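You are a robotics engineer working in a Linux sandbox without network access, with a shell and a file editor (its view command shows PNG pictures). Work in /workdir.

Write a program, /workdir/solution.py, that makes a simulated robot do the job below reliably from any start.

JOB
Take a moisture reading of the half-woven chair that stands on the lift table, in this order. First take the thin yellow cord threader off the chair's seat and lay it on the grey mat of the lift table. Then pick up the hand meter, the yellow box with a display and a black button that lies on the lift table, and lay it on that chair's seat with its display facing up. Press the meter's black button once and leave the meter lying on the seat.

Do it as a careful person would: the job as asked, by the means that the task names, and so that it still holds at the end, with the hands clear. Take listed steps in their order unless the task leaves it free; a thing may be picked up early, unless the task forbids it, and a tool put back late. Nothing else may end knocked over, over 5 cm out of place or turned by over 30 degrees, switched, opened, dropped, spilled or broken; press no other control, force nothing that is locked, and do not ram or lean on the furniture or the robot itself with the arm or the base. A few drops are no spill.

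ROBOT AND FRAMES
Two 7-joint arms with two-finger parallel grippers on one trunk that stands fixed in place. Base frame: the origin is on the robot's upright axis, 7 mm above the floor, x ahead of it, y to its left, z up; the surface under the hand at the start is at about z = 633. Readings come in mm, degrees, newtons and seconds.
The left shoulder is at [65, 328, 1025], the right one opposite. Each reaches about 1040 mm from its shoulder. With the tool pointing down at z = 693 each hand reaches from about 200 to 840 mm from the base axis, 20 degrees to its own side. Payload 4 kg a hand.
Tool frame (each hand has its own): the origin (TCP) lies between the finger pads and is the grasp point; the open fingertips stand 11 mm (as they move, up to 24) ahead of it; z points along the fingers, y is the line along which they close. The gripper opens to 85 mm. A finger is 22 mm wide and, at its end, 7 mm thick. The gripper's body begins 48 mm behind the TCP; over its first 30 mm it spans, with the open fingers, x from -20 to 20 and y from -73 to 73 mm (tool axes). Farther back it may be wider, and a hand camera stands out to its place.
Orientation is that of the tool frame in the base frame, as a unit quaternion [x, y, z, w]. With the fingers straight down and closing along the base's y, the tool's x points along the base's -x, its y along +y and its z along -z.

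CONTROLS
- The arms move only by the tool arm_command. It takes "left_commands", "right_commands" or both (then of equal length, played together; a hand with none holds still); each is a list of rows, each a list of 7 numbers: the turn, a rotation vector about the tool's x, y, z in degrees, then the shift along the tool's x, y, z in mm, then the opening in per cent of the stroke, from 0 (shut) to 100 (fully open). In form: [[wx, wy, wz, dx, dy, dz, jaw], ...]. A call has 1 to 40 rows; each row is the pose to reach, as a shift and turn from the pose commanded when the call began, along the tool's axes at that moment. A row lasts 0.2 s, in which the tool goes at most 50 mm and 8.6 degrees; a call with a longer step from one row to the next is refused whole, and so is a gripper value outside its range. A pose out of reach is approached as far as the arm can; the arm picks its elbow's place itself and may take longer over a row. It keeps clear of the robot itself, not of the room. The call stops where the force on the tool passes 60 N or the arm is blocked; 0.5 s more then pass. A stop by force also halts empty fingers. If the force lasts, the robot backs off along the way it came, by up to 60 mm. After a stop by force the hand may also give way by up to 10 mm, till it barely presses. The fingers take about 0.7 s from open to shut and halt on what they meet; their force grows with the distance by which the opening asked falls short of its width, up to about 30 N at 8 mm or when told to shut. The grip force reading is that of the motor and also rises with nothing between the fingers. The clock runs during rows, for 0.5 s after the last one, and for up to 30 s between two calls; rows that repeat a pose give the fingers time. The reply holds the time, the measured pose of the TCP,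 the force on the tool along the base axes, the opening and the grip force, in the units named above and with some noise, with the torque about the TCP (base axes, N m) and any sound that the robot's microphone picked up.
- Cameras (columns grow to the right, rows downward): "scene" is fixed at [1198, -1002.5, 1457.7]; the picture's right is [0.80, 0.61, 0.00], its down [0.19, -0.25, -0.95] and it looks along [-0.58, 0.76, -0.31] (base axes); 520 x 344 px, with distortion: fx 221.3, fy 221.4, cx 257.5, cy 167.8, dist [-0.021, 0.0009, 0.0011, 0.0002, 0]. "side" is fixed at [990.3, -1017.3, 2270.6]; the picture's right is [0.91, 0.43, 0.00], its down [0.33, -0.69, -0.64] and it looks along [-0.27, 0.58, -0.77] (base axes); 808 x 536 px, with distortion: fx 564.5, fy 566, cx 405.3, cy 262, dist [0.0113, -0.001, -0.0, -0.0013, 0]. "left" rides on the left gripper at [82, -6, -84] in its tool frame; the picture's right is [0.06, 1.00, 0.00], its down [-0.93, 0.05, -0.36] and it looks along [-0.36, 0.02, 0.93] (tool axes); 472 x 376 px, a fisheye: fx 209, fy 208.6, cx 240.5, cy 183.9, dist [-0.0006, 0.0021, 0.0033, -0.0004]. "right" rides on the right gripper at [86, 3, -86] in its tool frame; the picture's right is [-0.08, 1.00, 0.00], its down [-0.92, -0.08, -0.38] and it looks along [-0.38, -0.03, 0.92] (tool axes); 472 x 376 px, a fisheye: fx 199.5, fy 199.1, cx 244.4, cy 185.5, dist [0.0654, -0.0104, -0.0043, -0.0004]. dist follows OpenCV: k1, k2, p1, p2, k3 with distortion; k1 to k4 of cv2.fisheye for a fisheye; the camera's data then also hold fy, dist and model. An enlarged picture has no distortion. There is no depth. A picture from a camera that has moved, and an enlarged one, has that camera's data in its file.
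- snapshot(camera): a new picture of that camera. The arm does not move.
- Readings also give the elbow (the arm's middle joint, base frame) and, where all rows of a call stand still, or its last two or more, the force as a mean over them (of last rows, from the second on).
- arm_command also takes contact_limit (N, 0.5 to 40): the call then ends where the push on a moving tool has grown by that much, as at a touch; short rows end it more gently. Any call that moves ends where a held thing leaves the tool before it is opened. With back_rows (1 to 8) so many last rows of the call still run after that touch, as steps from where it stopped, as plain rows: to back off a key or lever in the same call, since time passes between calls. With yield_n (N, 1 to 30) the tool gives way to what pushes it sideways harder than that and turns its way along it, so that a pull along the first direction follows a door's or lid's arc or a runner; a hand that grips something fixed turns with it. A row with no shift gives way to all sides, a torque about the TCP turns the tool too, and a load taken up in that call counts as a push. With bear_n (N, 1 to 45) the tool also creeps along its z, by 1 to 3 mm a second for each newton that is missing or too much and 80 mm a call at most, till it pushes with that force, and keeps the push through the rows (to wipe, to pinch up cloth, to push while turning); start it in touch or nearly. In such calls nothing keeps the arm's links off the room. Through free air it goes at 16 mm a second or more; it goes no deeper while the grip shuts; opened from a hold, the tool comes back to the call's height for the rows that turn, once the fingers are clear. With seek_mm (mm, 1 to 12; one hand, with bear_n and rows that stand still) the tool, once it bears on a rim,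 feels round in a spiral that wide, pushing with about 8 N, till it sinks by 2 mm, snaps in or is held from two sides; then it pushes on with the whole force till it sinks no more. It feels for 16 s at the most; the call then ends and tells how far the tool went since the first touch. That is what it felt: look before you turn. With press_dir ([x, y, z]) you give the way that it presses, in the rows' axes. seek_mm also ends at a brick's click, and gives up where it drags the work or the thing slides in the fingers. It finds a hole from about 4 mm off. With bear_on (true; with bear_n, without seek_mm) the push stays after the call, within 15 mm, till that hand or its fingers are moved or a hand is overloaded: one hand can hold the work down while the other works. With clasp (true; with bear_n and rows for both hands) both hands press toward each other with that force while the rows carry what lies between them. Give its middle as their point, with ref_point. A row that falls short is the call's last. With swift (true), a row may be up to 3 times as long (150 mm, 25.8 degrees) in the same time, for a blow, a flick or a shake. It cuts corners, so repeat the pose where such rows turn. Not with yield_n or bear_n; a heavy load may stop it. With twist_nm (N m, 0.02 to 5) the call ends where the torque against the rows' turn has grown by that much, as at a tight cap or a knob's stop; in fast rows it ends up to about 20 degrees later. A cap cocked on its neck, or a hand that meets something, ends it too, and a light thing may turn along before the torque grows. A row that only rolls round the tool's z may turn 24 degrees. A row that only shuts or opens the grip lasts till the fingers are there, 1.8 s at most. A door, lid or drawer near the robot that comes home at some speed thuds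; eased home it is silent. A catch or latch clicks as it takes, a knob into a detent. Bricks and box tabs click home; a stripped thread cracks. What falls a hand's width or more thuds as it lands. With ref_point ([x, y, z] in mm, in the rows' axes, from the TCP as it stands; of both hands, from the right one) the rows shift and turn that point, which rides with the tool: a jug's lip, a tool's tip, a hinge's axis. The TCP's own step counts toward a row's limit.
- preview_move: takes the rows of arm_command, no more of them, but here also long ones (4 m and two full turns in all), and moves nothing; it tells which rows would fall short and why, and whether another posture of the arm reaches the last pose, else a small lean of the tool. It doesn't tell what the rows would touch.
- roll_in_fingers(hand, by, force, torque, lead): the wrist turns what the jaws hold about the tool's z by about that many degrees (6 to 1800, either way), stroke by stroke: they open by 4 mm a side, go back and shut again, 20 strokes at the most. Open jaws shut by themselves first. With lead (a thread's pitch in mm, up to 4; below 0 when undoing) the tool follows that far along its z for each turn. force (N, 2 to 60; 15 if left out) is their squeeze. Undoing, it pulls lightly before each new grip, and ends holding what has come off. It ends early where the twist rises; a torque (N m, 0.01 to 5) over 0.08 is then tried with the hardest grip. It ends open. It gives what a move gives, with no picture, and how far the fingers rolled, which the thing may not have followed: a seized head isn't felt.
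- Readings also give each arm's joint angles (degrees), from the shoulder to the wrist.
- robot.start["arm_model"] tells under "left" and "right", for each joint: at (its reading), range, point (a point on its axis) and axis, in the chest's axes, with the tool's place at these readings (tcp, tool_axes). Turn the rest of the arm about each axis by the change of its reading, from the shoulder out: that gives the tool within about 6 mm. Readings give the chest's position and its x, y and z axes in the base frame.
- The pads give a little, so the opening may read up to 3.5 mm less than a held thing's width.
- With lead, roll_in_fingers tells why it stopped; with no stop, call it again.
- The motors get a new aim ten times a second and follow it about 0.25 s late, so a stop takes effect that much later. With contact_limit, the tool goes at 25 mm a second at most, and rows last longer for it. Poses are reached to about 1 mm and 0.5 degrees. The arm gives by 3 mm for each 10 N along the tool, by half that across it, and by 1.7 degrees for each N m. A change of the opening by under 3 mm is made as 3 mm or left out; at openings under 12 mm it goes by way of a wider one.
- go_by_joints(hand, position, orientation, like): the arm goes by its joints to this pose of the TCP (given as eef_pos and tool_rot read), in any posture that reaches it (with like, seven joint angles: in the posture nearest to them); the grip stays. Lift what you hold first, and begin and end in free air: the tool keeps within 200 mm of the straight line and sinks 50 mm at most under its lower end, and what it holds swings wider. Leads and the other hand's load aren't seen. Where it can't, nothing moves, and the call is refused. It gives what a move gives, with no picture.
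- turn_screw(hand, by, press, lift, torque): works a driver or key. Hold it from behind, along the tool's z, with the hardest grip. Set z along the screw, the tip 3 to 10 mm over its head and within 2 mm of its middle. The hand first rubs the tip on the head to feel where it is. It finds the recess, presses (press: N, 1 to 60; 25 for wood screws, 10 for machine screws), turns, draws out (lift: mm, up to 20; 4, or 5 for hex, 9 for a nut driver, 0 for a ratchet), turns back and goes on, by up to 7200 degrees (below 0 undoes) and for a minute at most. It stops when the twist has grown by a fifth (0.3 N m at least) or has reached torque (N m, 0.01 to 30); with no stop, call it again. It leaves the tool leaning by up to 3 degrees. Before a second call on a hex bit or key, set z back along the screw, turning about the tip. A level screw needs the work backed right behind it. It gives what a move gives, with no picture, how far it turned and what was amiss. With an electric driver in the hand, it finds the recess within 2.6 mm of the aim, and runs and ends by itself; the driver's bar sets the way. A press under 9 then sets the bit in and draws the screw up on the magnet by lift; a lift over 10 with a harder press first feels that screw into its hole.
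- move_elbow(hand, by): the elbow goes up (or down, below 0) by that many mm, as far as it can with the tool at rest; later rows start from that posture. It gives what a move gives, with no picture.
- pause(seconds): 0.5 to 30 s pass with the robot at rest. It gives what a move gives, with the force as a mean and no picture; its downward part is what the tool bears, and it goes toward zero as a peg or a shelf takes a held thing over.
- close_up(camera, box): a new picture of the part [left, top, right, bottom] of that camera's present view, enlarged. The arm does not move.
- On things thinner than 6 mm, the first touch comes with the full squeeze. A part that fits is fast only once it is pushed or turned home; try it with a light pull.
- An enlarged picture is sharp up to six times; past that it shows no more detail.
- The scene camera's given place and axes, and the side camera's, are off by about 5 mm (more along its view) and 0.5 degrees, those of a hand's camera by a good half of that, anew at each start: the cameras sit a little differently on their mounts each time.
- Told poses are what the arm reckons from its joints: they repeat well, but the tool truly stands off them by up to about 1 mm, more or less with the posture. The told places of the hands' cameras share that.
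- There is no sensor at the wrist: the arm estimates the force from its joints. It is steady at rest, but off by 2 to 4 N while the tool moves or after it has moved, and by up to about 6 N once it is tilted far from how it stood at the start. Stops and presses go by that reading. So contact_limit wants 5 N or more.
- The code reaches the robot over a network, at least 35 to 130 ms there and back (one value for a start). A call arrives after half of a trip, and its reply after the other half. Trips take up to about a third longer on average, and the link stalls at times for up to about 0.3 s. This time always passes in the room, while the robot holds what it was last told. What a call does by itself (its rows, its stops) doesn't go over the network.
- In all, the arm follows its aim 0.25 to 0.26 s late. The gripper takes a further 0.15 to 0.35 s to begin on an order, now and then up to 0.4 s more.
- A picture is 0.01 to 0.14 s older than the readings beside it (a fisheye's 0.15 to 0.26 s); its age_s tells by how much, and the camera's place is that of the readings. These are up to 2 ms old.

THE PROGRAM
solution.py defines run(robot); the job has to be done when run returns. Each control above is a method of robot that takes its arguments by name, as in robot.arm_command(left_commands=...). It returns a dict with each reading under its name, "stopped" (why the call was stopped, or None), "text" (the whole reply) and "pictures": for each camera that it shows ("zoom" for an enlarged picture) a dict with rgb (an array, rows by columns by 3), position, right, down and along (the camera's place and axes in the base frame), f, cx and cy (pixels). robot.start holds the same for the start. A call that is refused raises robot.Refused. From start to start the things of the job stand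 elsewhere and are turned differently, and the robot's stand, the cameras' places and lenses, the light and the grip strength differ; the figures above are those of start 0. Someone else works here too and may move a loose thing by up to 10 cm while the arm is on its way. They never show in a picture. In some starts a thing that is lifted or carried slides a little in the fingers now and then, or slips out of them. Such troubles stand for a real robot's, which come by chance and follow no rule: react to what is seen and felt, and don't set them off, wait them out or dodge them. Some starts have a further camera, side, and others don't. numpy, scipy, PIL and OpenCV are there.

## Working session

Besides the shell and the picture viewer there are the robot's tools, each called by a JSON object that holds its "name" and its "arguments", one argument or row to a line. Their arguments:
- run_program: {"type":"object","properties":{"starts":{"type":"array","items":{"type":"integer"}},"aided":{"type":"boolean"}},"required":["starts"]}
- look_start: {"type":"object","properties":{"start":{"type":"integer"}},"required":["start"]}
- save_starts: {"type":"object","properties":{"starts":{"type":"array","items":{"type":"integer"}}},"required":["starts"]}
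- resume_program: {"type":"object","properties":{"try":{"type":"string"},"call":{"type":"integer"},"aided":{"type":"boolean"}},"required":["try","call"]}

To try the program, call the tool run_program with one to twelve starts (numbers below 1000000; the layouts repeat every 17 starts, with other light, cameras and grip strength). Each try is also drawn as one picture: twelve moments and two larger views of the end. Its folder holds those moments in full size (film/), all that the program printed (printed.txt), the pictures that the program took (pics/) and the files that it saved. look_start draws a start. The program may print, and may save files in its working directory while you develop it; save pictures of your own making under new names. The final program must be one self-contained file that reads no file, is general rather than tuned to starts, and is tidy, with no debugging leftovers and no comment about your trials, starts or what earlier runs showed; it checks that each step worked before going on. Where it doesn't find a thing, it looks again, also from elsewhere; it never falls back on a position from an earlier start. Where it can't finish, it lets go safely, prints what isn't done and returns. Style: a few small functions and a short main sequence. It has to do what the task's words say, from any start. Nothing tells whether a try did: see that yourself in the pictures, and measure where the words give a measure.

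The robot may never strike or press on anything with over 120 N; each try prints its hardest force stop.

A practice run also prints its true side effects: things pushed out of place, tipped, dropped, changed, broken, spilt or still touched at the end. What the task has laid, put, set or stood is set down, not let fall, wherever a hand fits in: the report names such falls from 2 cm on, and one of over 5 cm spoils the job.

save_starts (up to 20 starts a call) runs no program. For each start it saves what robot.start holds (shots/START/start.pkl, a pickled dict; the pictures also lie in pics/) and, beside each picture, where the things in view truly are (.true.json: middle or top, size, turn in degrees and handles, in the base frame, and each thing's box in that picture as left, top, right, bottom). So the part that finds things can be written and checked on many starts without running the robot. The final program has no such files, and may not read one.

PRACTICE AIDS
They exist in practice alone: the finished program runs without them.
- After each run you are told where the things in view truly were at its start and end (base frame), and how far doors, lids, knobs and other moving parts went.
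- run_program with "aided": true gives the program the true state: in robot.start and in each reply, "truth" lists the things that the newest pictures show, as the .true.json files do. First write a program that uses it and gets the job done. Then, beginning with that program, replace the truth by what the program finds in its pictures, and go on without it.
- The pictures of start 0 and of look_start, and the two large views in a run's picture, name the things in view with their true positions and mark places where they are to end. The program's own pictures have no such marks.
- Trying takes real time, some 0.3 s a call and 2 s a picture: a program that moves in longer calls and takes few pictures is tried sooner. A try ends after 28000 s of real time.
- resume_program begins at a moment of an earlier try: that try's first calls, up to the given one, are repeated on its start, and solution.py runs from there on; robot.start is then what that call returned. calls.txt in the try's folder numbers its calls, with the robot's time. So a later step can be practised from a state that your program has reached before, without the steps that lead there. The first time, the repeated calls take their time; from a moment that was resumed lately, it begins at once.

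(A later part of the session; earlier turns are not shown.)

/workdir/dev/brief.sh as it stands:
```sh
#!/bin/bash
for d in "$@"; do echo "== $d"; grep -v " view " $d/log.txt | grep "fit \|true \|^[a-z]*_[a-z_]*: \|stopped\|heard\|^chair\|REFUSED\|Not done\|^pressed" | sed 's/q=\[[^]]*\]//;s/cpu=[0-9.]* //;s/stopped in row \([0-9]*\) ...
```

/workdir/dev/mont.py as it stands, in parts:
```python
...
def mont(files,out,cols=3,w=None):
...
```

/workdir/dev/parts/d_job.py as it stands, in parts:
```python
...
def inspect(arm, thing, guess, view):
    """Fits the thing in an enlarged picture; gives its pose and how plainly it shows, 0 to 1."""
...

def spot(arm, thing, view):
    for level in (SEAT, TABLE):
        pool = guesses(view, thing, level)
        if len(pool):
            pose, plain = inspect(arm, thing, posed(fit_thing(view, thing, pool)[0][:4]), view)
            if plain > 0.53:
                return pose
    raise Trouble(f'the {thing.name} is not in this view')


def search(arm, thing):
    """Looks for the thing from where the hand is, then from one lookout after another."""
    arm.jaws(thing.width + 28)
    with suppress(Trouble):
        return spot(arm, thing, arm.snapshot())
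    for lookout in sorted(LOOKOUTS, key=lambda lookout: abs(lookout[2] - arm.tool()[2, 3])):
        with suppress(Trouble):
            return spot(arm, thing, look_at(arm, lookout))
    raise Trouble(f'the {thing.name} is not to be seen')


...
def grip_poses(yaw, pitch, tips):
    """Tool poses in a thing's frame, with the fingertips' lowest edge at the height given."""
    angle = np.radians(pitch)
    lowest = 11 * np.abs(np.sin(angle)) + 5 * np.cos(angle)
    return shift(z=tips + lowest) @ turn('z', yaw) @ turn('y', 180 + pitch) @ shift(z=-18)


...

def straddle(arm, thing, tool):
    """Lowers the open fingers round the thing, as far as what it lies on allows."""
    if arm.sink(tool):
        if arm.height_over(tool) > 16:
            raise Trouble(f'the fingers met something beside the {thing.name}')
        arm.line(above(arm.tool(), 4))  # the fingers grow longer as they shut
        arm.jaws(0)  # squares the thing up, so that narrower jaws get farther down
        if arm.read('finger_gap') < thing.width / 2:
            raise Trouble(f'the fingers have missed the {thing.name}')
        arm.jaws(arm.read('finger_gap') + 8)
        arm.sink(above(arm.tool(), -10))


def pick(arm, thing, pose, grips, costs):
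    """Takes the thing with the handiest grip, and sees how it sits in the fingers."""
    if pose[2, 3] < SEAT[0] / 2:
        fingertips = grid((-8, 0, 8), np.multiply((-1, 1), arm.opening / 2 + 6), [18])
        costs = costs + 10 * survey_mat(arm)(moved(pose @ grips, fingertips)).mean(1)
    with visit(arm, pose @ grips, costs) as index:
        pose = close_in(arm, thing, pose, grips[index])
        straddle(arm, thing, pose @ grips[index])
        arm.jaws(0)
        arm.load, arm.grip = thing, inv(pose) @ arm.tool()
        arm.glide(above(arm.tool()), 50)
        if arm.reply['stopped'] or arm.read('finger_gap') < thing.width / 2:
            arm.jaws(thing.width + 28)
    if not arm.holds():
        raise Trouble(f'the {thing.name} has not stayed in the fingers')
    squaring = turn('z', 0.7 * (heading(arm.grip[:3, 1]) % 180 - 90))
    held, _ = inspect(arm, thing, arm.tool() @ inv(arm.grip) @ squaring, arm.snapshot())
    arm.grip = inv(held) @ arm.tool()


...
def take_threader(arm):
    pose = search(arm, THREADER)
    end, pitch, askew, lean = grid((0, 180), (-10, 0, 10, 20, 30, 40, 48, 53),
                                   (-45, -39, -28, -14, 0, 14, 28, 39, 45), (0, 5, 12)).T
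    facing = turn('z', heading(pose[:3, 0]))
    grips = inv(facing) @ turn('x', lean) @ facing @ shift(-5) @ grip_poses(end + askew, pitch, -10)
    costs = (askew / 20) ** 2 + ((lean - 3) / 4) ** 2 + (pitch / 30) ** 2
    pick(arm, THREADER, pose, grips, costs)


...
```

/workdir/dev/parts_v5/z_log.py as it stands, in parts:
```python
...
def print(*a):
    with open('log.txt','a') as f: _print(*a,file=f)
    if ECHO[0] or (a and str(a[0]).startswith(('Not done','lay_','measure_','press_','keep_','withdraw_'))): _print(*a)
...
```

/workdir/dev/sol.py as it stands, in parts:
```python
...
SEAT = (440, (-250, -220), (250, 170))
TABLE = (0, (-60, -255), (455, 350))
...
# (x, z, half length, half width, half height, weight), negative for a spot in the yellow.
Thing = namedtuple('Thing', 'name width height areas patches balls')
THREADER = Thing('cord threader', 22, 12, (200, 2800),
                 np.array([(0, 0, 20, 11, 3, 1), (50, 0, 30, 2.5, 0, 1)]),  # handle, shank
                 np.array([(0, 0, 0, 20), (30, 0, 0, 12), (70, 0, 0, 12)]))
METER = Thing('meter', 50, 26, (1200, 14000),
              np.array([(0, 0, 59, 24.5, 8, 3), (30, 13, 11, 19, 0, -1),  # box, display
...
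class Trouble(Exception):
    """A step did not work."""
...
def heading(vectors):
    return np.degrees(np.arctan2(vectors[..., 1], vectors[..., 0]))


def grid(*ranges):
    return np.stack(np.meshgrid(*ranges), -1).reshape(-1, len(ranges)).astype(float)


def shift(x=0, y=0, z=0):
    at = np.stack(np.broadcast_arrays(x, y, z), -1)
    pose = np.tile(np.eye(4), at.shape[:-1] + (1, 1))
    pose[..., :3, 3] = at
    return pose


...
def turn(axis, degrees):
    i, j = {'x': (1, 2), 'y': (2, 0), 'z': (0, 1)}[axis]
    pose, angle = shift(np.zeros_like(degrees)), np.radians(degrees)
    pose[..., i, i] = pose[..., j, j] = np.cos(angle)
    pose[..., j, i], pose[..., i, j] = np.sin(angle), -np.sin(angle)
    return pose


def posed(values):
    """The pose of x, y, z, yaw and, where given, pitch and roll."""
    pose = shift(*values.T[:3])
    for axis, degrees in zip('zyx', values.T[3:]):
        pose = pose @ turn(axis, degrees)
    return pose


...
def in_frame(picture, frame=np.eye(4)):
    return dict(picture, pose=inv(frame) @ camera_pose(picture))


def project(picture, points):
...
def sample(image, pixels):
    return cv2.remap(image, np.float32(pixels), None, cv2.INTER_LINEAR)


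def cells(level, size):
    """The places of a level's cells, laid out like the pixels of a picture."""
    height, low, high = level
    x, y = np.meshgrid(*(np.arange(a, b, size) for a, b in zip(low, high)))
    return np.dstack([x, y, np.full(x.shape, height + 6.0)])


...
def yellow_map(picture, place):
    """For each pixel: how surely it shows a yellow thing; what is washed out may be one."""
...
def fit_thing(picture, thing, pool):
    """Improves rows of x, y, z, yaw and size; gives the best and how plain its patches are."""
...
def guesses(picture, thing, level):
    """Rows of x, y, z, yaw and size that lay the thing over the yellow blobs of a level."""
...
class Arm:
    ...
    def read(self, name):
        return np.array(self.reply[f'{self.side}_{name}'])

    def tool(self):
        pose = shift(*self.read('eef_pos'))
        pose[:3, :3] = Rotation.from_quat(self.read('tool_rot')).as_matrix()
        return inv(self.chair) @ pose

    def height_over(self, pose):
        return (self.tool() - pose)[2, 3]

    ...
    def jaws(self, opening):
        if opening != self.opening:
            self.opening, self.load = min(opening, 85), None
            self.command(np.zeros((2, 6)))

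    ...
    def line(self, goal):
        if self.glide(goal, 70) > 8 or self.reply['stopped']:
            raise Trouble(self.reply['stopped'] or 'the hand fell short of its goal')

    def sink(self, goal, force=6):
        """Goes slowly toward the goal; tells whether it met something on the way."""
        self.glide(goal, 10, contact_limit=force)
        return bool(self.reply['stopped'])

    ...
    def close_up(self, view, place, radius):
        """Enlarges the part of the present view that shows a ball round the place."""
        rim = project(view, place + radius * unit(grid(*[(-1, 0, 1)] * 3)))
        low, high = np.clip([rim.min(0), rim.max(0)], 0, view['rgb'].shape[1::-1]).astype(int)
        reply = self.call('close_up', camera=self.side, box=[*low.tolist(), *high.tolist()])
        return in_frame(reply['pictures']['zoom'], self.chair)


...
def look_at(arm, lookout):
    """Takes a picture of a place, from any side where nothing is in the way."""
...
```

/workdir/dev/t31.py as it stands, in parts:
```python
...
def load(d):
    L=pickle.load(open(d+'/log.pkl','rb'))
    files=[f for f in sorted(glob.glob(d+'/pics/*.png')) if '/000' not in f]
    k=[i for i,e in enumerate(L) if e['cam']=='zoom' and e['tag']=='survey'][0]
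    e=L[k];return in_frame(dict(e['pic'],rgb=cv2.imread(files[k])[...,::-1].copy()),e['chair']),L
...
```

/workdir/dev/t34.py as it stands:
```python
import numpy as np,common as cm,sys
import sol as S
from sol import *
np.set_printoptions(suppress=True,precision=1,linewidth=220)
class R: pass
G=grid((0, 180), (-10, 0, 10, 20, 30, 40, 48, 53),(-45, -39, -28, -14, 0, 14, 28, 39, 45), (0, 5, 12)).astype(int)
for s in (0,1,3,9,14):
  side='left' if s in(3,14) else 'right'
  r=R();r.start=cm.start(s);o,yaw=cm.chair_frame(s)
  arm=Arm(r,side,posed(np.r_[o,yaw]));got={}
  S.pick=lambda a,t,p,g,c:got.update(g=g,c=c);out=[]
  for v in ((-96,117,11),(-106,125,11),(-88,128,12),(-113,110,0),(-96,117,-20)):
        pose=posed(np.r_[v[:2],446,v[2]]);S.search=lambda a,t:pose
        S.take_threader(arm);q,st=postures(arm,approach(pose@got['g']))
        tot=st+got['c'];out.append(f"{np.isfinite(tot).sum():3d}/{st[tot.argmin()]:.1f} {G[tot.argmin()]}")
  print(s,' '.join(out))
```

{"name": "run_program", "arguments": {
  "starts": [14289,315,304,215,8163,15314],
  "aided": true
}}

```text
start 14289: the program ran to its end; ended at 207 s after 148 calls; force stops 0; side effects: none; picture: runs/026_start14289/film.png
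truly, at the start (base frame, mm): cord threader middle [813.0, -231.0, 1090.0], turned -120.0 degrees; lift table mat top [605.0, -147.0, 642.0], turned -134.0 degrees; moisture meter middle [526.0, -545.0, 655.0], turned 37.0 degrees; half-woven chair middle [677.0, -200.0, 1037.0], turned -131.0 degrees; moisture meter read button middle [536.0, -559.0, 674.0], slid to -0.0 (shut 0.0, open 4.0); dark tie cord middle [382.0, -383.0, 796.0]
truly, at the end (base frame, mm): cord threader middle [465.0, -369.0, 649.0], turned -101.0 degrees; lift table mat top [605.0, -147.0, 642.0], turned -134.0 degrees; moisture meter middle [601.0, -270.0, 1094.0], turned -40.0 degrees; half-woven chair middle [678.0, -200.0, 1037.0], turned -131.0 degrees; moisture meter read button middle [590.0, -283.0, 1113.0], slid to -0.0 (shut 0.0, open 4.0); dark tie cord middle [382.0, -384.0, 797.0]
truly, parts that move: moisture meter read button slides from 0 (shut) to 4 (open) mm: -0 at the start, -0 to 4 on the way, -0 at the end; air stapler trigger slides from 0 (shut) to 6 (open) mm: -0 at the start, -0 to -0 on the way, -0 at the end; blue pliers handle turns from 0 (shut) to 110 (open) degrees: 62 at the start, 62 to 62 on the way, 62 at the end; lift table platform slides from -200 (shut) to 120 (open) mm: -0 at the start, -0 to -0 on the way, -0 at the end; lift table outer arms turns from -30 (shut) to 25 (open) degrees: -0 at the start, -0 to -0 on the way, -0 at the end; lift table inner arms turns from -60 (shut) to 50 (open) degrees: -0 at the start, -0 to -0 on the way, -0 at the end
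lay_threader_on_mat: the fingers have missed the cord threader
lay_threader_on_mat: the fingers have missed the cord threader
lay_meter_on_seat: the meter has not stayed in the fingers

start 315: the program ran to its end; ended at 115 s after 99 calls; force stops 0; side effects: none; picture: runs/026_start315/film.png
truly, at the start (base frame, mm): cord threader middle [813.0, -231.0, 1090.0], turned -120.0 degrees; lift table mat top [605.0, -147.0, 642.0], turned -134.0 degrees; moisture meter middle [526.0, -545.0, 655.0], turned 37.0 degrees; half-woven chair middle [677.0, -200.0, 1037.0], turned -131.0 degrees; moisture meter read button middle [536.0, -559.0, 674.0], slid to -0.0 (shut 0.0, open 4.0); dark tie cord middle [382.0, -383.0, 796.0]
truly, at the end (base frame, mm): cord threader middle [811.0, -229.0, 1090.0], turned -122.0 degrees; lift table mat top [605.0, -147.0, 642.0], turned -134.0 degrees; moisture meter middle [526.0, -545.0, 655.0], turned 37.0 degrees; half-woven chair middle [677.0, -200.0, 1037.0], turned -131.0 degrees; moisture meter read button middle [536.0, -559.0, 674.0], slid to -0.0 (shut 0.0, open 4.0); dark tie cord middle [382.0, -383.0, 796.0]
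truly, parts that move: moisture meter read button slides from 0 (shut) to 4 (open) mm: -0 at the start, -0 to -0 on the way, -0 at the end
lay_threader_on_mat: the cord threader is no longer where it was
lay_threader_on_mat: the cord threader is no longer where it was
lay_threader_on_mat: the fingers met something beside the cord threader
lay_threader_on_mat: the cord threader is no longer where it was
lay_threader_on_mat: the fingers met something beside the cord threader
lay_threader_on_mat: the cord threader is no longer where it was
Not done: lay threader on mat, lay meter on seat, press button, keep meter on seat

start 304: the program ran to its end; ended at 202 s after 165 calls; force stops 0; side effects: none; picture: runs/026_start304/film.png
truly, at the start (base frame, mm): cord threader middle [810.0, -346.0, 1080.0], turned -125.0 degrees; lift table mat top [609.0, -244.0, 632.0], turned -139.0 degrees; moisture meter middle [457.0, -602.0, 645.0], turned 130.0 degrees; half-woven chair middle [677.0, -303.0, 1027.0], turned -136.0 degrees; moisture meter read button middle [470.0, -591.0, 663.0], slid to -0.0 (shut 0.0, open 4.0); dark tie cord middle [368.0, -460.0, 786.0]
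truly, at the end (base frame, mm): cord threader middle [810.0, -346.0, 1080.0], turned -125.0 degrees; lift table mat top [609.0, -244.0, 632.0], turned -139.0 degrees; moisture meter middle [457.0, -602.0, 645.0], turned 130.0 degrees; half-woven chair middle [677.0, -303.0, 1027.0], turned -136.0 degrees; moisture meter read button middle [470.0, -591.0, 663.0], slid to -0.0 (shut 0.0, open 4.0); dark tie cord middle [368.0, -460.0, 786.0]
truly, parts that move: moisture meter read button slides from 0 (shut) to 4 (open) mm: -0 at the start, -0 to -0 on the way, -0 at the end; air stapler trigger slides from 0 (shut) to 6 (open) mm: -0 at the start, -0 to -0 on the way, -0 at the end; blue pliers handle turns from 0 (shut) to 110 (open) degrees: 62 at the start, 62 to 62 on the way, 62 at the end; lift table platform slides from -200 (shut) to 120 (open) mm: -0 at the start, -0 to -0 on the way, -0 at the end
lay_threader_on_mat: the cord threader is not to be seen
lay_threader_on_mat: the cord threader is no longer where it was
lay_threader_on_mat: the cord threader is not to be seen
lay_threader_on_mat: the cord threader is not to be seen
lay_threader_on_mat: the cord threader is no longer where it was
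lay_threader_on_mat: the cord threader is no longer where it was
Not done: lay threader on mat, lay meter on seat, press button, keep meter on seat

start 215: the program ran to its end; ended at 150 s after 103 calls; force stops 0; side effects: none; picture: runs/026_start215/film.png
truly, at the start (base frame, mm): cord threader middle [856.0, -278.0, 1083.0], turned -125.0 degrees; lift table mat top [656.0, -177.0, 633.0], turned -139.0 degrees; moisture meter middle [554.0, -563.0, 646.0], turned 113.0 degrees; half-woven chair middle [724.0, -235.0, 1029.0], turned -137.0 degrees; moisture meter read button middle [570.0, -557.0, 665.0], slid to -0.0 (shut 0.0, open 4.0); dark tie cord middle [414.0, -391.0, 788.0]
truly, at the end (base frame, mm): cord threader middle [496.0, -375.0, 642.0], turned -104.0 degrees; lift table mat top [656.0, -177.0, 633.0], turned -139.0 degrees; moisture meter middle [632.0, -306.0, 1085.0], turned 134.0 degrees; half-woven chair middle [724.0, -235.0, 1029.0], turned -137.0 degrees; moisture meter read button middle [644.0, -294.0, 1104.0], slid to -0.0 (shut 0.0, open 4.0); dark tie cord middle [414.0, -391.0, 788.0]
truly, parts that move: moisture meter read button slides from 0 (shut) to 4 (open) mm: -0 at the start, -0 to 4 on the way, -0 at the end; air stapler trigger slides from 0 (shut) to 6 (open) mm: -0 at the start, -0 to -0 on the way, -0 at the end; blue pliers handle turns from 0 (shut) to 110 (open) degrees: 62 at the start, 62 to 62 on the way, 62 at the end; lift table platform slides from -200 (shut) to 120 (open) mm: -0 at the start, -0 to -0 on the way, -0 at the end; lift table outer arms turns from -30 (shut) to 25 (open) degrees: -0 at the start, -0 to -0 on the way, -0 at the end; lift table inner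 arms turns from -60 (shut) to 50 (open) degrees: -0 at the start, -0 to -0 on the way, -0 at the end; lift table pump pedal turns from 0 (shut) to 30 (open) degrees: -0 at the start, -0 to -0 on the way, -0 at the end

start 8163: the program ran to its end; ended at 157 s after 105 calls; force stops 0; side effects: none; picture: runs/026_start8163/film.png
truly, at the start (base frame, mm): cord threader middle [879.0, 434.0, 1097.0], turned -161.0 degrees; lift table mat top [778.0, 635.0, 649.0], turned -175.0 degrees; moisture meter middle [452.0, 398.0, 662.0], turned 10.0 degrees; half-woven chair middle [797.0, 548.0, 1044.0], turned -173.0 degrees; moisture meter read button middle [455.0, 381.0, 680.0], slid to -0.0 (shut 0.0, open 4.0); dark tie cord middle [455.0, 605.0, 803.0]
truly, at the end (base frame, mm): cord threader middle [547.0, 549.0, 656.0], turned -91.0 degrees; lift table mat top [778.0, 635.0, 649.0], turned -175.0 degrees; moisture meter middle [682.0, 543.0, 1101.0], turned 98.0 degrees; half-woven chair middle [797.0, 548.0, 1044.0], turned -173.0 degrees; moisture meter read button middle [699.0, 545.0, 1119.0], slid to -0.0 (shut 0.0, open 4.0); dark tie cord middle [455.0, 605.0, 803.0]
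truly, parts that move: moisture meter read button slides from 0 (shut) to 4 (open) mm: -0 at the start, -0 to 4 on the way, -0 at the end; blue pliers handle turns from 0 (shut) to 110 (open) degrees: 62 at the start, 62 to 62 on the way, 62 at the end; air stapler trigger slides from 0 (shut) to 6 (open) mm: -0 at the start, -0 to -0 on the way, -0 at the end; lift table platform slides from -200 (shut) to 120 (open) mm: -0 at the start, -0 to -0 on the way, -0 at the end; lift table outer arms turns from -30 (shut) to 25 (open) degrees: -0 at the start, -0 to -0 on the way, -0 at the end; lift table inner arms turns from -60 (shut) to 50 (open) degrees: -0 at the start, -0 to -0 on the way, -0 at the end; lift table pump pedal turns from 0 (shut) to 30 (open) degrees: -0 at the start, -0 to -0 on the way, -0 at the end

start 15314: the program ran to its end; ended at 142 s after 101 calls; force stops 0; side effects: none; picture: runs/026_start15314/film.png
truly, at the start (base frame, mm): cord threader middle [903.0, 301.0, 1097.0], turned -167.0 degrees; lift table mat top [822.0, 510.0, 648.0], turned 179.0 degrees; moisture meter middle [502.0, 300.0, 661.0], turned 149.0 degrees; half-woven chair middle [833.0, 422.0, 1043.0], turned -178.0 degrees; moisture meter read button middle [510.0, 315.0, 679.0], slid to -0.0 (shut 0.0, open 4.0); dark tie cord middle [498.0, 513.0, 802.0]
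truly, at the end (base frame, mm): cord threader middle [573.0, 457.0, 656.0], turned -87.0 degrees; lift table mat top [822.0, 510.0, 648.0], turned 179.0 degrees; moisture meter middle [719.0, 430.0, 1100.0], turned 91.0 degrees; half-woven chair middle [833.0, 422.0, 1043.0], turned -178.0 degrees; moisture meter read button middle [736.0, 430.0, 1118.0], slid to -0.0 (shut 0.0, open 4.0); dark tie cord middle [498.0, 512.0, 802.0]
truly, parts that move: moisture meter read button slides from 0 (shut) to 4 (open) mm: -0 at the start, -0 to 4 on the way, -0 at the end; blue pliers handle turns from 0 (shut) to 110 (open) degrees: 62 at the start, 62 to 62 on the way, 62 at the end; air stapler trigger slides from 0 (shut) to 6 (open) mm: -0 at the start, -0 to -0 on the way, -0 at the end; lift table platform slides from -200 (shut) to 120 (open) mm: -0 at the start, -0 to -0 on the way, -0 at the end; lift table outer arms turns from -30 (shut) to 25 (open) degrees: -0 at the start, -0 to -0 on the way, -0 at the end; lift table inner arms turns from -60 (shut) to 50 (open) degrees: -0 at the start, -0 to -0 on the way, -0 at the end; lift table pump pedal turns from 0 (shut) to 30 (open) degrees: -0 at the start, -0 to -0 on the way, -0 at the end
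```

```bash
cd /workdir/dev && cat > t36.py <<'E'
import glob,re,sys,numpy as np
for d in sorted(glob.glob('../runs/'+sys.argv[1])):
    o=[];m=[];z=''
    for l in open(d+'/log.txt'):
        if ' arm_c p=' in l:
            p=np.array(re.search(r'p=\[(.*?)\]',l).group(1).split(),float);F=np.array(re.search(r'F=\[(.*?)\]',l).group(1).split(),float)
            t='%.1f/%s'%(p[2],re.search(r'gap=(\S+)',l).group(1))+('T' if 'stopped' in l else '')+('(%dN)'%np.linalg.norm(F) if np.linalg.norm(F)>5 else '')
            if p[0]<0 and p[2]<478: o.append(t);z=re.search(r'z=\[(.*?)\]',l).group(1)
            if p[0]>0 and 'stopped' in l and 'gap=0.0' not in l: m.append(t)
    print(d.split('start')[1],z,' '.join(o),'|',' '.join(m))
E
python3 t36.py '026*'; grep -h "true cord\|true meter" ../runs/026_start14289/log.txt ../runs/026_start8163/log.txt
```

```text
14289 -65.  53. -55. 471.9/50.0T 475.0/50.0 476.1/0.0 467.1/50.8T 469.9/50.8 475.0/0.0(5N) 461.2/50.0 462.4/22.4(5N) | 25.6/22.4T 59.5/36.0T 480.0/50.0T 480.4/50.0T
15314 -71.  43. -56. 461.8/50.0(5N) 463.5/20.8(6N) | 24.0/20.8T 470.1/50.0T
215 -66.  51. -55. 461.6/49.6(6N) 462.1/21.1T | 22.2/21.1T 470.4/50.0T
304   | 
315 -61.  49. -62. 474.1/50.9T 475.4/50.9T | 
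8163 -71.  44. -56. 466.4/50.4T 470.3/50.4 472.0/26.4 470.1/34.8 463.2/34.8 464.3/24.0(5N) | 24.7/23.6T 469.9/50.0T
   true cord threader [-107.8  108.3  446.1] in hand [-4.6 -0.6 22.5]
   true cord threader [-76.9  89.  503.1] in hand [-7.8 -0.3 24.5]
   true cord threader [-86.5 113.2 445.5] in hand [-23.5   3.6  13.2]
```

```bash
cd /workdir/dev && for n in 315 304; do echo == $n; grep -v "go_by" ../runs/026_start$n/log.txt | sed -e 's/cpu=[0-9.]* //' -e 's/q=\[[^]]*\]//' -e 's/cord threader/thr/' -e 's/  */ /g' | cut -c1-115 | sed -n 7,30p; done; python3 - <<'E'
import glob,cv2,mont
f=sorted(glob.glob('../runs/026_start315/pics/*zoom.png'))[1:7]+sorted(glob.glob('../runs/026_start304/pics/*zoom.png'))[:18]
mont.mont([cv2.putText(cv2.resize(cv2.imread(x),(240,240)),x[-12:-9],(2,12),0,.45,(0,255,0),1) for x in f],'/workdir/tmp/m.png',6)
E
```

```text
== 315
 fit thr view [-101.1 107.7 446. 10.7] 1.03 [41 56] err [ 2.3 -5.9 -1.4 -1. ]
 fit thr zoom [-97.5 107.5 446. 10.7] 0.98 [76 78] err [ 5.9 -6.1 -1.4 -1. ]
 fit thr zoom [-102.3 108.1 446. 10.6] 0.92 [70 35] err [ 1.1 -5.5 -1.4 -1.1]
23 t=38.3 arm_c p=[-96.2 98.5 486.7] z=[-61. 48. -63.] gap=50.9 F=[-1. 0.1 -0.9] 
 fit thr zoom [-104.1 108.3 446. 9.2] 0.90 [67 17] err [-0.6 -5.2 -1.4 -2.5]
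26 t=39.8 arm_c p=[-63.1 75.9 526.7] z=[-62. 48. -63.] gap=50.9 F=[ 0.3 0.7 -0.7] 
lay_threader_on_mat: the thr is no longer where it was
 fit thr view [-106.7 104.5 446. 12.1] 0.93 [42 44] err [-3.2 -9.1 -1.4 0.5]
 fit thr zoom [-102. 108.2 446. 10. ] 0.91 [71 36] err [ 1.4 -5.4 -1.4 -1.6]
 fit thr zoom [-102.8 107.8 446. 10.4] 0.96 [70 27] err [ 0.6 -5.8 -1.4 -1.3]
32 t=43.2 arm_c p=[-96.8 98.1 486.5] z=[-61. 48. -63.] gap=50.9 F=[ 0.5 1.5 -0.9] 
 fit thr zoom [-104.9 106.8 446. 10.8] 0.93 [63 20] err [-1.4 -6.8 -1.4 -0.8]
35 t=44.8 arm_c p=[-68.4 76.7 526.6] z=[-61. 48. -63.] gap=50.9 F=[-1.9 0.8 0. ] 
lay_threader_on_mat: the thr is no longer where it was
 fit thr view [-110.3 105.7 446. 86. ] 0.90 [28 17] err [-6.9 -7.8 -1.4 74.3]
 fit thr zoom [-102.9 107.6 446. -170.8] 0.98 [71 -7] err [ 0.5 -5.9 -1.4 177.5]
 fit thr view [-96. 110.7 446. 9.9] 1.02 [43 56] err [ 7.4 -2.8 -1.4 -1.8]
 fit thr zoom [-93.8 111.7 446. 9.8] 1.01 [75 79] err [ 9.6 -1.9 -1.4 -1.9]
 fit thr zoom [-102.8 108.3 446. 10.7] 0.95 [67 51] err [ 0.6 -5.2 -1.4 -0.9]
48 t=59.5 arm_c p=[-96.1 98.3 486.1] z=[-66. 50. -56.] gap=50.9 F=[-1.2 0.4 -0.7] 
 fit thr zoom [-103.4 107.6 446. 10.1] 0.90 [66 22] err [ 0. -6. -1.4 -1.5]
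51 t=62.8 arm_c p=[-96.7 97.1 474.1] z=[-66. 51. -55.] gap=50.9 F=[-1.2 -0.2 -1.4] stopped in row 12 (right hand): 
52 t=63.8 arm_c p=[-96.3 98.1 485.3] z=[-66. 50. -56.] gap=50.9 F=[-0.8 0.2 -1.4] 
53 t=64.9 arm_c p=[-57. 77.3 522.5] z=[-65. 52. -56.] gap=50.9 F=[ 0.2 1.1 -0.7] 
== 304
 fit thr view [-38.3 128.4 446. 3.5] 0.90 [26 16] err [60.6 7.9 -1.8 -7.5]
 fit thr zoom [ -38.4 128.5 446. -182.9] 0.98 [24 43] err [ 60.5 8. -1.8 166.1]
 fit thr view [ 417.2 109.6 6. -173.1] 0.98 [25 42] err [ 516.1 -10.8 -441.8 175.9]
 fit thr zoom [380.3 105.4 6. -91.2] 0.99 [ 0 39] err [ 479.2 -15.1 -441.8 -102.2]
 fit thr view [-184.3 149.2 446. 130.1] 0.91 [40 34] err [-85.3 28.7 -1.8 119.1]
 fit thr zoom [-232. 170.8 446. -42.9] 0.91 [26 34] err [-133. 50.3 -1.8 -53.9]
 fit thr view [ 311.5 -138.9 6. -8. ] 0.90 [34 39] err [ 410.4 -259.4 -441.8 -19. ]
 fit thr zoom [ 315.5 -140.1 6. 182.5] 1.04 [1 6] err [ 414.4 -260.6 -441.8 171.5]
 fit thr view [ 12.6 125.7 446. 172.1] 0.91 [44 18] err [111.5 5.3 -1.8 161.1]
 fit thr zoom [ 16.2 128.4 446. 11.8] 0.93 [39 38] err [115.2 8. -1.8 0.8]
 fit thr view [ 169.4 -219.8 6. 96.4] 0.95 [33 39] err [ 268.3 -340.3 -441.8 85.4]
 fit thr zoom [ 168.7 -215.1 6. -95. ] 0.99 [0 2] err [ 267.6 -335.6 -441.8 -106. ]
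 fit thr view [ 135.7 -235.8 6. -143.4] 1.10 [37 23] err [ 234.6 -356.3 -441.8 -154.4]
 fit thr zoom [ 136. -233.8 6. -39.4] 1.07 [52 -2] err [ 235. -354.3 -441.8 -50.4]
 fit thr view [ 209.1 -249.8 6. 83.7] 0.90 [34 26] err [ 308. -370.3 -441.8 72.7]
 fit thr zoom [ 215.3 -206. 6. -110.2] 1.05 [10 29] err [ 314.2 -326.5 -441.8 -121.2]
 fit thr view [326.1 85.6 6. 4.1] 0.91 [45 35] err [ 425. -34.9 -441.8 -6.9]
 fit thr zoom [326.8 86.3 6. 3.8] 0.93 [45 37] err [ 425.7 -34.2 -441.8 -7.2]
lay_threader_on_mat: the thr is not to be seen
 fit thr view [374.1 83.7 6. 170.6] 0.90 [52 32] err [ 473. -36.8 -441.8 159.6]
 fit thr zoom [326.5 86.4 6. 3.8] 0.94 [46 37] err [ 425.4 -34. -441.8 -7.2]
 fit thr view [227.2 79.4 446. -48.4] 0.91 [47 43] err [326.2 -41.1 -1.8 -59.4]
 fit thr zoom [307.2 17.3 446. 139.9] 0.90 [16 15] err [ 406.1 -103.2 -1.8 128.9]
 fit thr view [405.4 293.4 6. 189.9] 0.90 [45 -1] err [ 504.3 172.9 -441.8 178.9]
```

View /workdir/tmp/m.png

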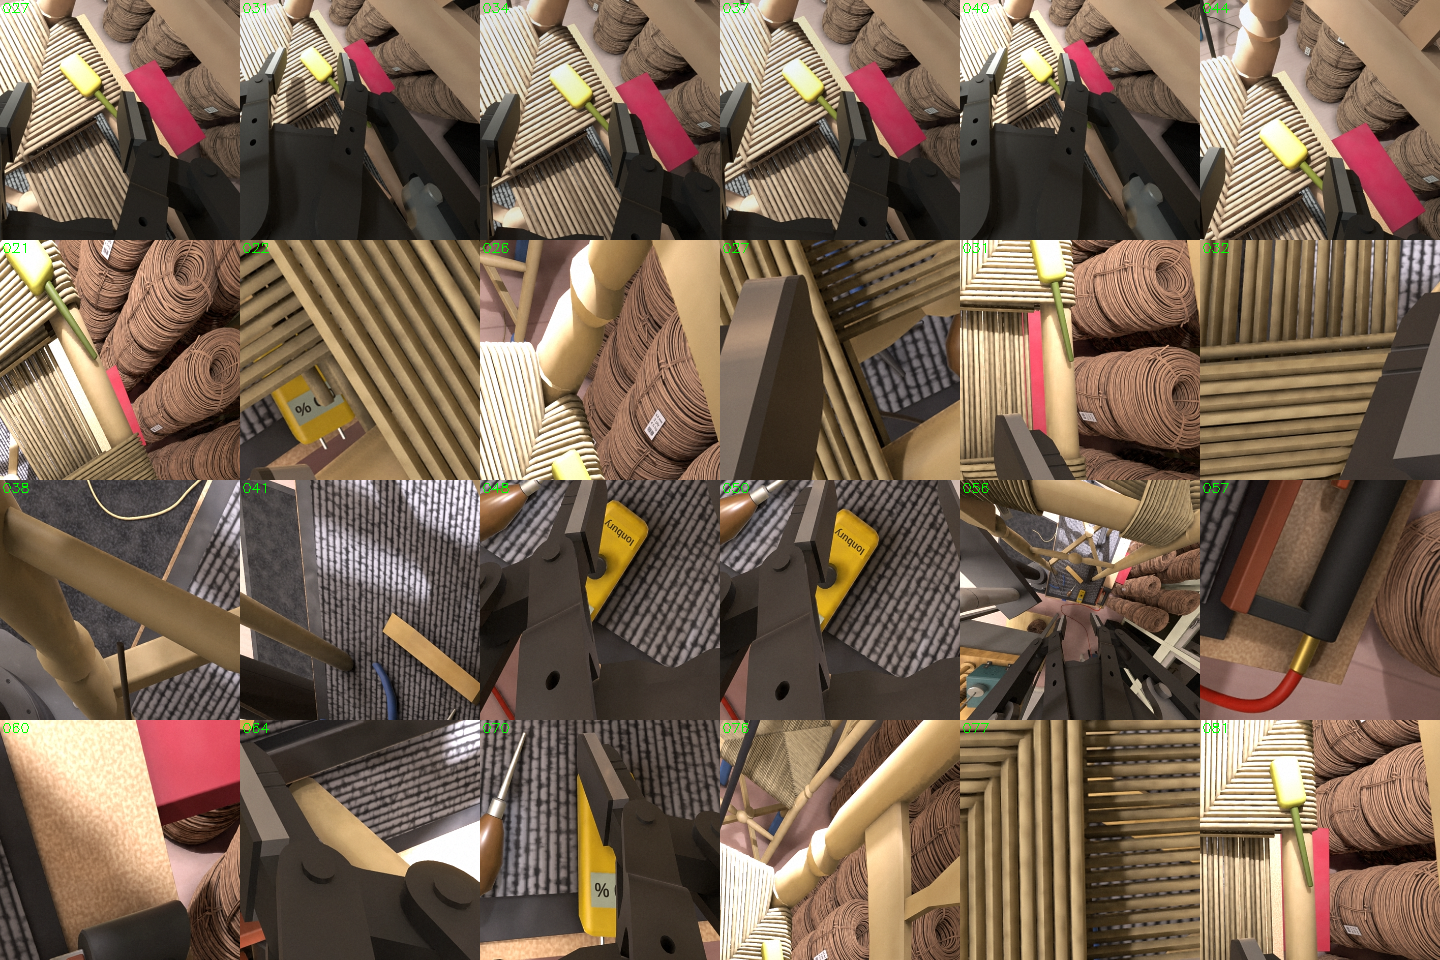

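```bash
cd /workdir/dev && cat mkset.py t25.py t26.py | head -70; cat > t37.py <<'E'
import glob,pickle,cv2,mont,numpy as np
from sol import *
d='/workdir/runs/026_start304'
L=pickle.load(open(d+'/log.pkl','rb'));files=[f for f in sorted(glob.glob(d+'/pics/*.png')) if '/000' not in f]
out=[]
for e,f in zip(L,files):
    if e['cam']=='zoom' or e['tool'][2,3]<480: continue
    pic=in_frame(dict(e['pic'],rgb=cv2.imread(f)[...,::-1].copy()),e['chair'])
    P=cells((440,(-190,40),(30,170)),1);px=project(pic,P)
    y=sample(yellow_map(pic,cells(SEAT,2).mean((0,1))),px);rgb=sample(np.float32(pic['rgb']),px)[...,::-1]
    Y=np.dstack([y,y,y])*255;Y[y>.71]=(0,255,255)
    out.append(np.uint8(np.vstack([rgb[::-1],Y[::-1]])))
print(len(out));cv2.imwrite('/workdir/tmp/m.png',np.vstack([np.hstack(out[:6]),np.hstack(out[6:12])]))
E
python3 t37.py
```

```text
from data import *
S=fake.load('/workdir/tmp/sol.py');out=[]
for d in runs('*'):
    try: E=entries(d,S)
    except AssertionError: continue
    if int(os.path.basename(d)[:3])<9: continue
    for k,e in enumerate(E):
        if e['cam']!='zoom' or 'fit' not in e: continue
        th='t' if 'thr' in e['tag'] else 'm';fit=np.array(e['fit'])[:4]
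        T=S.true_pose(cm.truth(e['s']%17),e['ch'],S.THREADER);px=S.project(e['pic'],S.moved(T,[(-20,0,0),(80,0,0)]));h,w=e['pic']['rgb'].shape[:2]
        before=not any('thr' in x['tag'] and 'fit' in x and x['fit'][2]>480 for x in E[:k+1])
        seen=before and (px>5).all() and (px<[w-5,h-5]).all()
        kind='seat' if th=='t' and seen else 'hand' if e['gap']<(30 if th=='t' else 55) else 'other'
        row=np.r_[T[:3,3],S.heading(T[:3,0])] if kind=='seat' else fit
        if kind!='seat': e['pic']=S.in_frame(e['pic'],e['chair'])
        out.append(dict(name=f"{os.path.basename(d).replace('_start','s')}:{k}",th=th,kind=kind,row=row,file=e['file'],pic={a:b for a,b in e['pic'].items() if a!='rgb'},plain=e.get('plain')))
pickle.dump(out,open('/workdir/tmp/set.pkl','wb'))
import collections;print(collections.Counter((o['th'],o['kind']) for o in out),E[-1]['pic']['rgb'].shape)
from t23 import *
import sys
R=[]
for o in D[int(sys.argv[1])::2]:
    th=S.THREADER if o['th']=='t' else S.METER;g=S.posed(o['row']);f=g@S.shift(2*th.patches[-1,0])@S.turn('z',180)
    rows=[np.r_[p[:3,3],S.heading(p[:3,0]),1] for p in (g,f)]
    r,pl=S._fit(pic(o),th,S.RNG.normal(rows*200,[5,5,0,7,.03]))
    R.append((o['name'],o['th'],o['kind'],o['plain'],pl,np.r_[S.moved(np.linalg.inv(g),r[:3])[0,:2],(r[3]-o['row'][3]+180)%360-180]))
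pickle.dump(R,open(f'/workdir/tmp/r{sys.argv[1]}.pkl','wb'))
import pickle,numpy as np
np.set_printoptions(suppress=True,precision=1,linewidth=200)
R=sum((pickle.load(open(f'/workdir/tmp/r{k}.pkl','rb')) for k in (0,1)),[])
sc=lambda p:50*(p[0]+p[1:].max())
A=[r for r in R if r[2]=='seat'];print('seat',np.percentile([sc(r[4]) for r in A],[0,1,5,50]),'err sd',np.std([r[5] for r in A],0),np.abs([r[5] for r in A]).max(0),[(r[0],(r[4]*100).round()) for r in A if sc(r[4])<62])
for t in 'tm':
    A=[r for r in R if r[2]=='other' and r[1]==t];print(t,np.histogram([sc(r[4]) for r in A],np.arange(0,101,5))[0])
    print([(r[0],(r[4]*100).round().tolist()) for r in A if 38<sc(r[4])<62])
21
```

View /workdir/tmp/m.png

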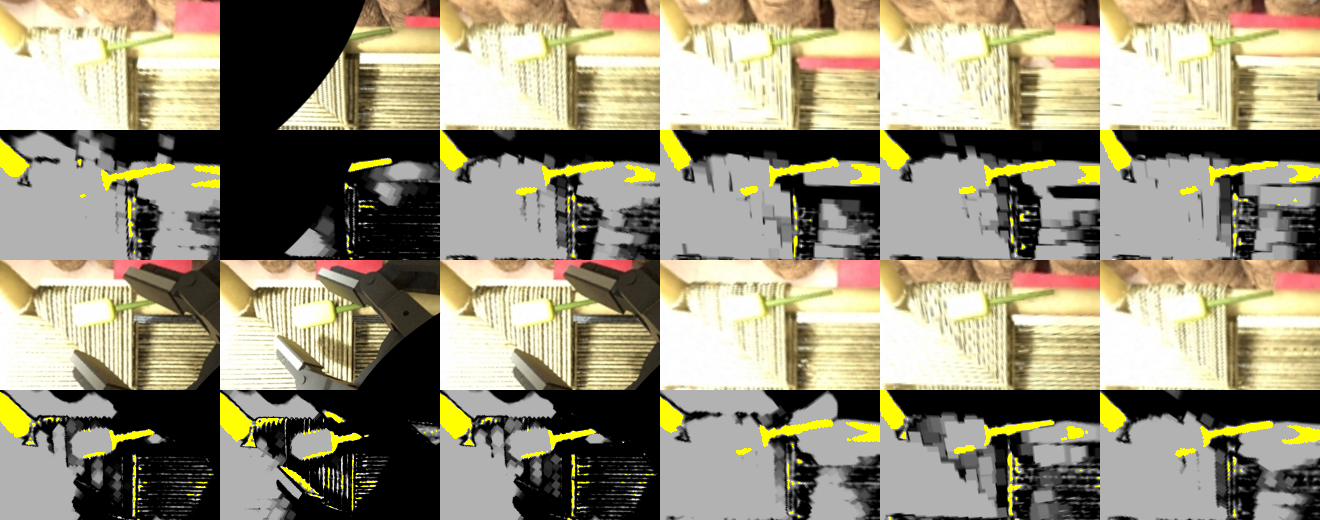

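```bash
cd /workdir/dev && grep "gap=21.1" ../runs/026_start215/log.txt | head -1 | cut -c100-330; python3 - <<'E'
def sub(p,*pairs):
    s=open(p).read()
    for a,b in pairs:
        if isinstance(a,tuple): a=s[s.index(a[0]):s.index(a[1])]
        assert a in s,a
        s=s.replace(a,b)
    open(p,'w').write(s)
sub('parts/a_head.py',("'name width height areas","'name width height opening areas"),("22, 12, (200","22, 12, 62, (200"),("50, 26, (1200","50, 26, 78, (1200"),
 ("suppress\n","suppress\nfrom itertools import chain\n"))
sub('parts/d_job.py',("thing.width + 28","thing.opening"),
(("def spot(","def search("),'''def spot(arm, thing, view, places=()):
    """Seeks the thing in the view, and then in enlarged pictures of the places given."""
    for picture in chain([view], (arm.close_up(view, place, 130) for place in places)):
        for level in (SEAT, TABLE):
            pool = guesses(picture, thing, level)
            if len(pool):
                guess = posed(fit_thing(picture, thing, pool)[0][:4])
                pose, plain = inspect(arm, thing, guess, view)
                if plain > 0.53:
                    return pose
    raise Trouble(f'the {thing.name} is not in this view')


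'''),
("""        with suppress(Trouble):
            return spot(arm, thing, look_at(arm, lookout))
""","""        around = lookout[:3] + grid((-100, 100), (100, -100), [0])
        with suppress(Trouble):
            return spot(arm, thing, look_at(arm, lookout), around)
"""),
(("def straddle(","def pick("),'''def straddle(arm, thing, tool):
    """Lowers the open fingers round the thing, as far as what it lies on allows."""
    for opening, leeway in ((thing.opening, 11), (thing.opening + 16, 22)):
        arm.jaws(opening)
        touched, height = arm.sink(tool), arm.height_over(tool)
        if touched:  # the fingers grow longer as they shut
            arm.line(arm.tool() @ shift(z=(thing.width - opening) / 6))
        if height < leeway:
            return
    raise Trouble(f'the fingers met something beside the {thing.name}')


'''),
(("    end, pitch, askew, lean = grid","    pick(arm, THREADER"),'''    end, pitch, askew, lean = grid((0, 180), (-10, 0, 10, 20, 30, 40, 47, 52),
                                   (-44, -38, -28, -14, 0, 14, 28, 38, 44), (0, 8, 15)).T
    facing = turn('z', heading(pose[:3, 0]))
    grips = inv(facing) @ turn('x', lean) @ facing @ shift(-5) @ grip_poses(end + askew, pitch, -14)
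    slope = 7 if pose[2, 3] > SEAT[0] else 0
    costs = (askew / 14) ** 2 + ((lean - slope) / 4) ** 2 + (pitch / 30) ** 2
'''))
E
./build.sh final /workdir/dev/sol.py; ./build.sh dev
sed -i 's/^G=grid.*/G=grid((0, 180), (-10, 0, 10, 20, 30, 40, 47, 52),(-44, -38, -28, -14, 0, 14, 28, 38, 44), (0, 8, 15)).astype(int)/' t34.py; python3 t34.py
```

```text
7 119  74  82  34 -47]  stopped in row 1 (right hand): the held thing left the tool; the commanded pose is now the measured one
0  22/4.0 [  0  52 -38   8]  13/5.8 [  0  52 -38   8]   9/5.9 [  0  52 -38   8]  32/3.5 [  0  52 -28   8]  45/3.1 [  0  52 -14   8]
1  22/3.9 [  0  52 -38   8]  13/5.4 [  0  52 -38   8]   9/5.8 [  0  52 -38   8]  35/2.9 [  0  52 -28   8]  46/2.6 [  0  52 -14   8]
3  11/3.8 [  0  52 -38   8]   6/5.7 [  0  52 -38   8]   8/5.7 [  0  52 -38   8]   5/4.3 [  0  52 -28   8]   6/3.8 [  0  52 -14   8]
9  23/3.9 [  0  52 -38   8]  13/5.4 [  0  52 -38   8]   9/5.8 [  0  52 -38   8]  35/2.9 [  0  52 -28   8]  50/2.7 [  0  52 -14   8]
14  10/4.0 [  0  52 -38   8]   4/6.2 [  0  52 -38   8]   8/5.8 [  0  52 -38   8]   5/5.3 [  0  52 -28   8]   6/4.4 [  0  52 -14   8]
```

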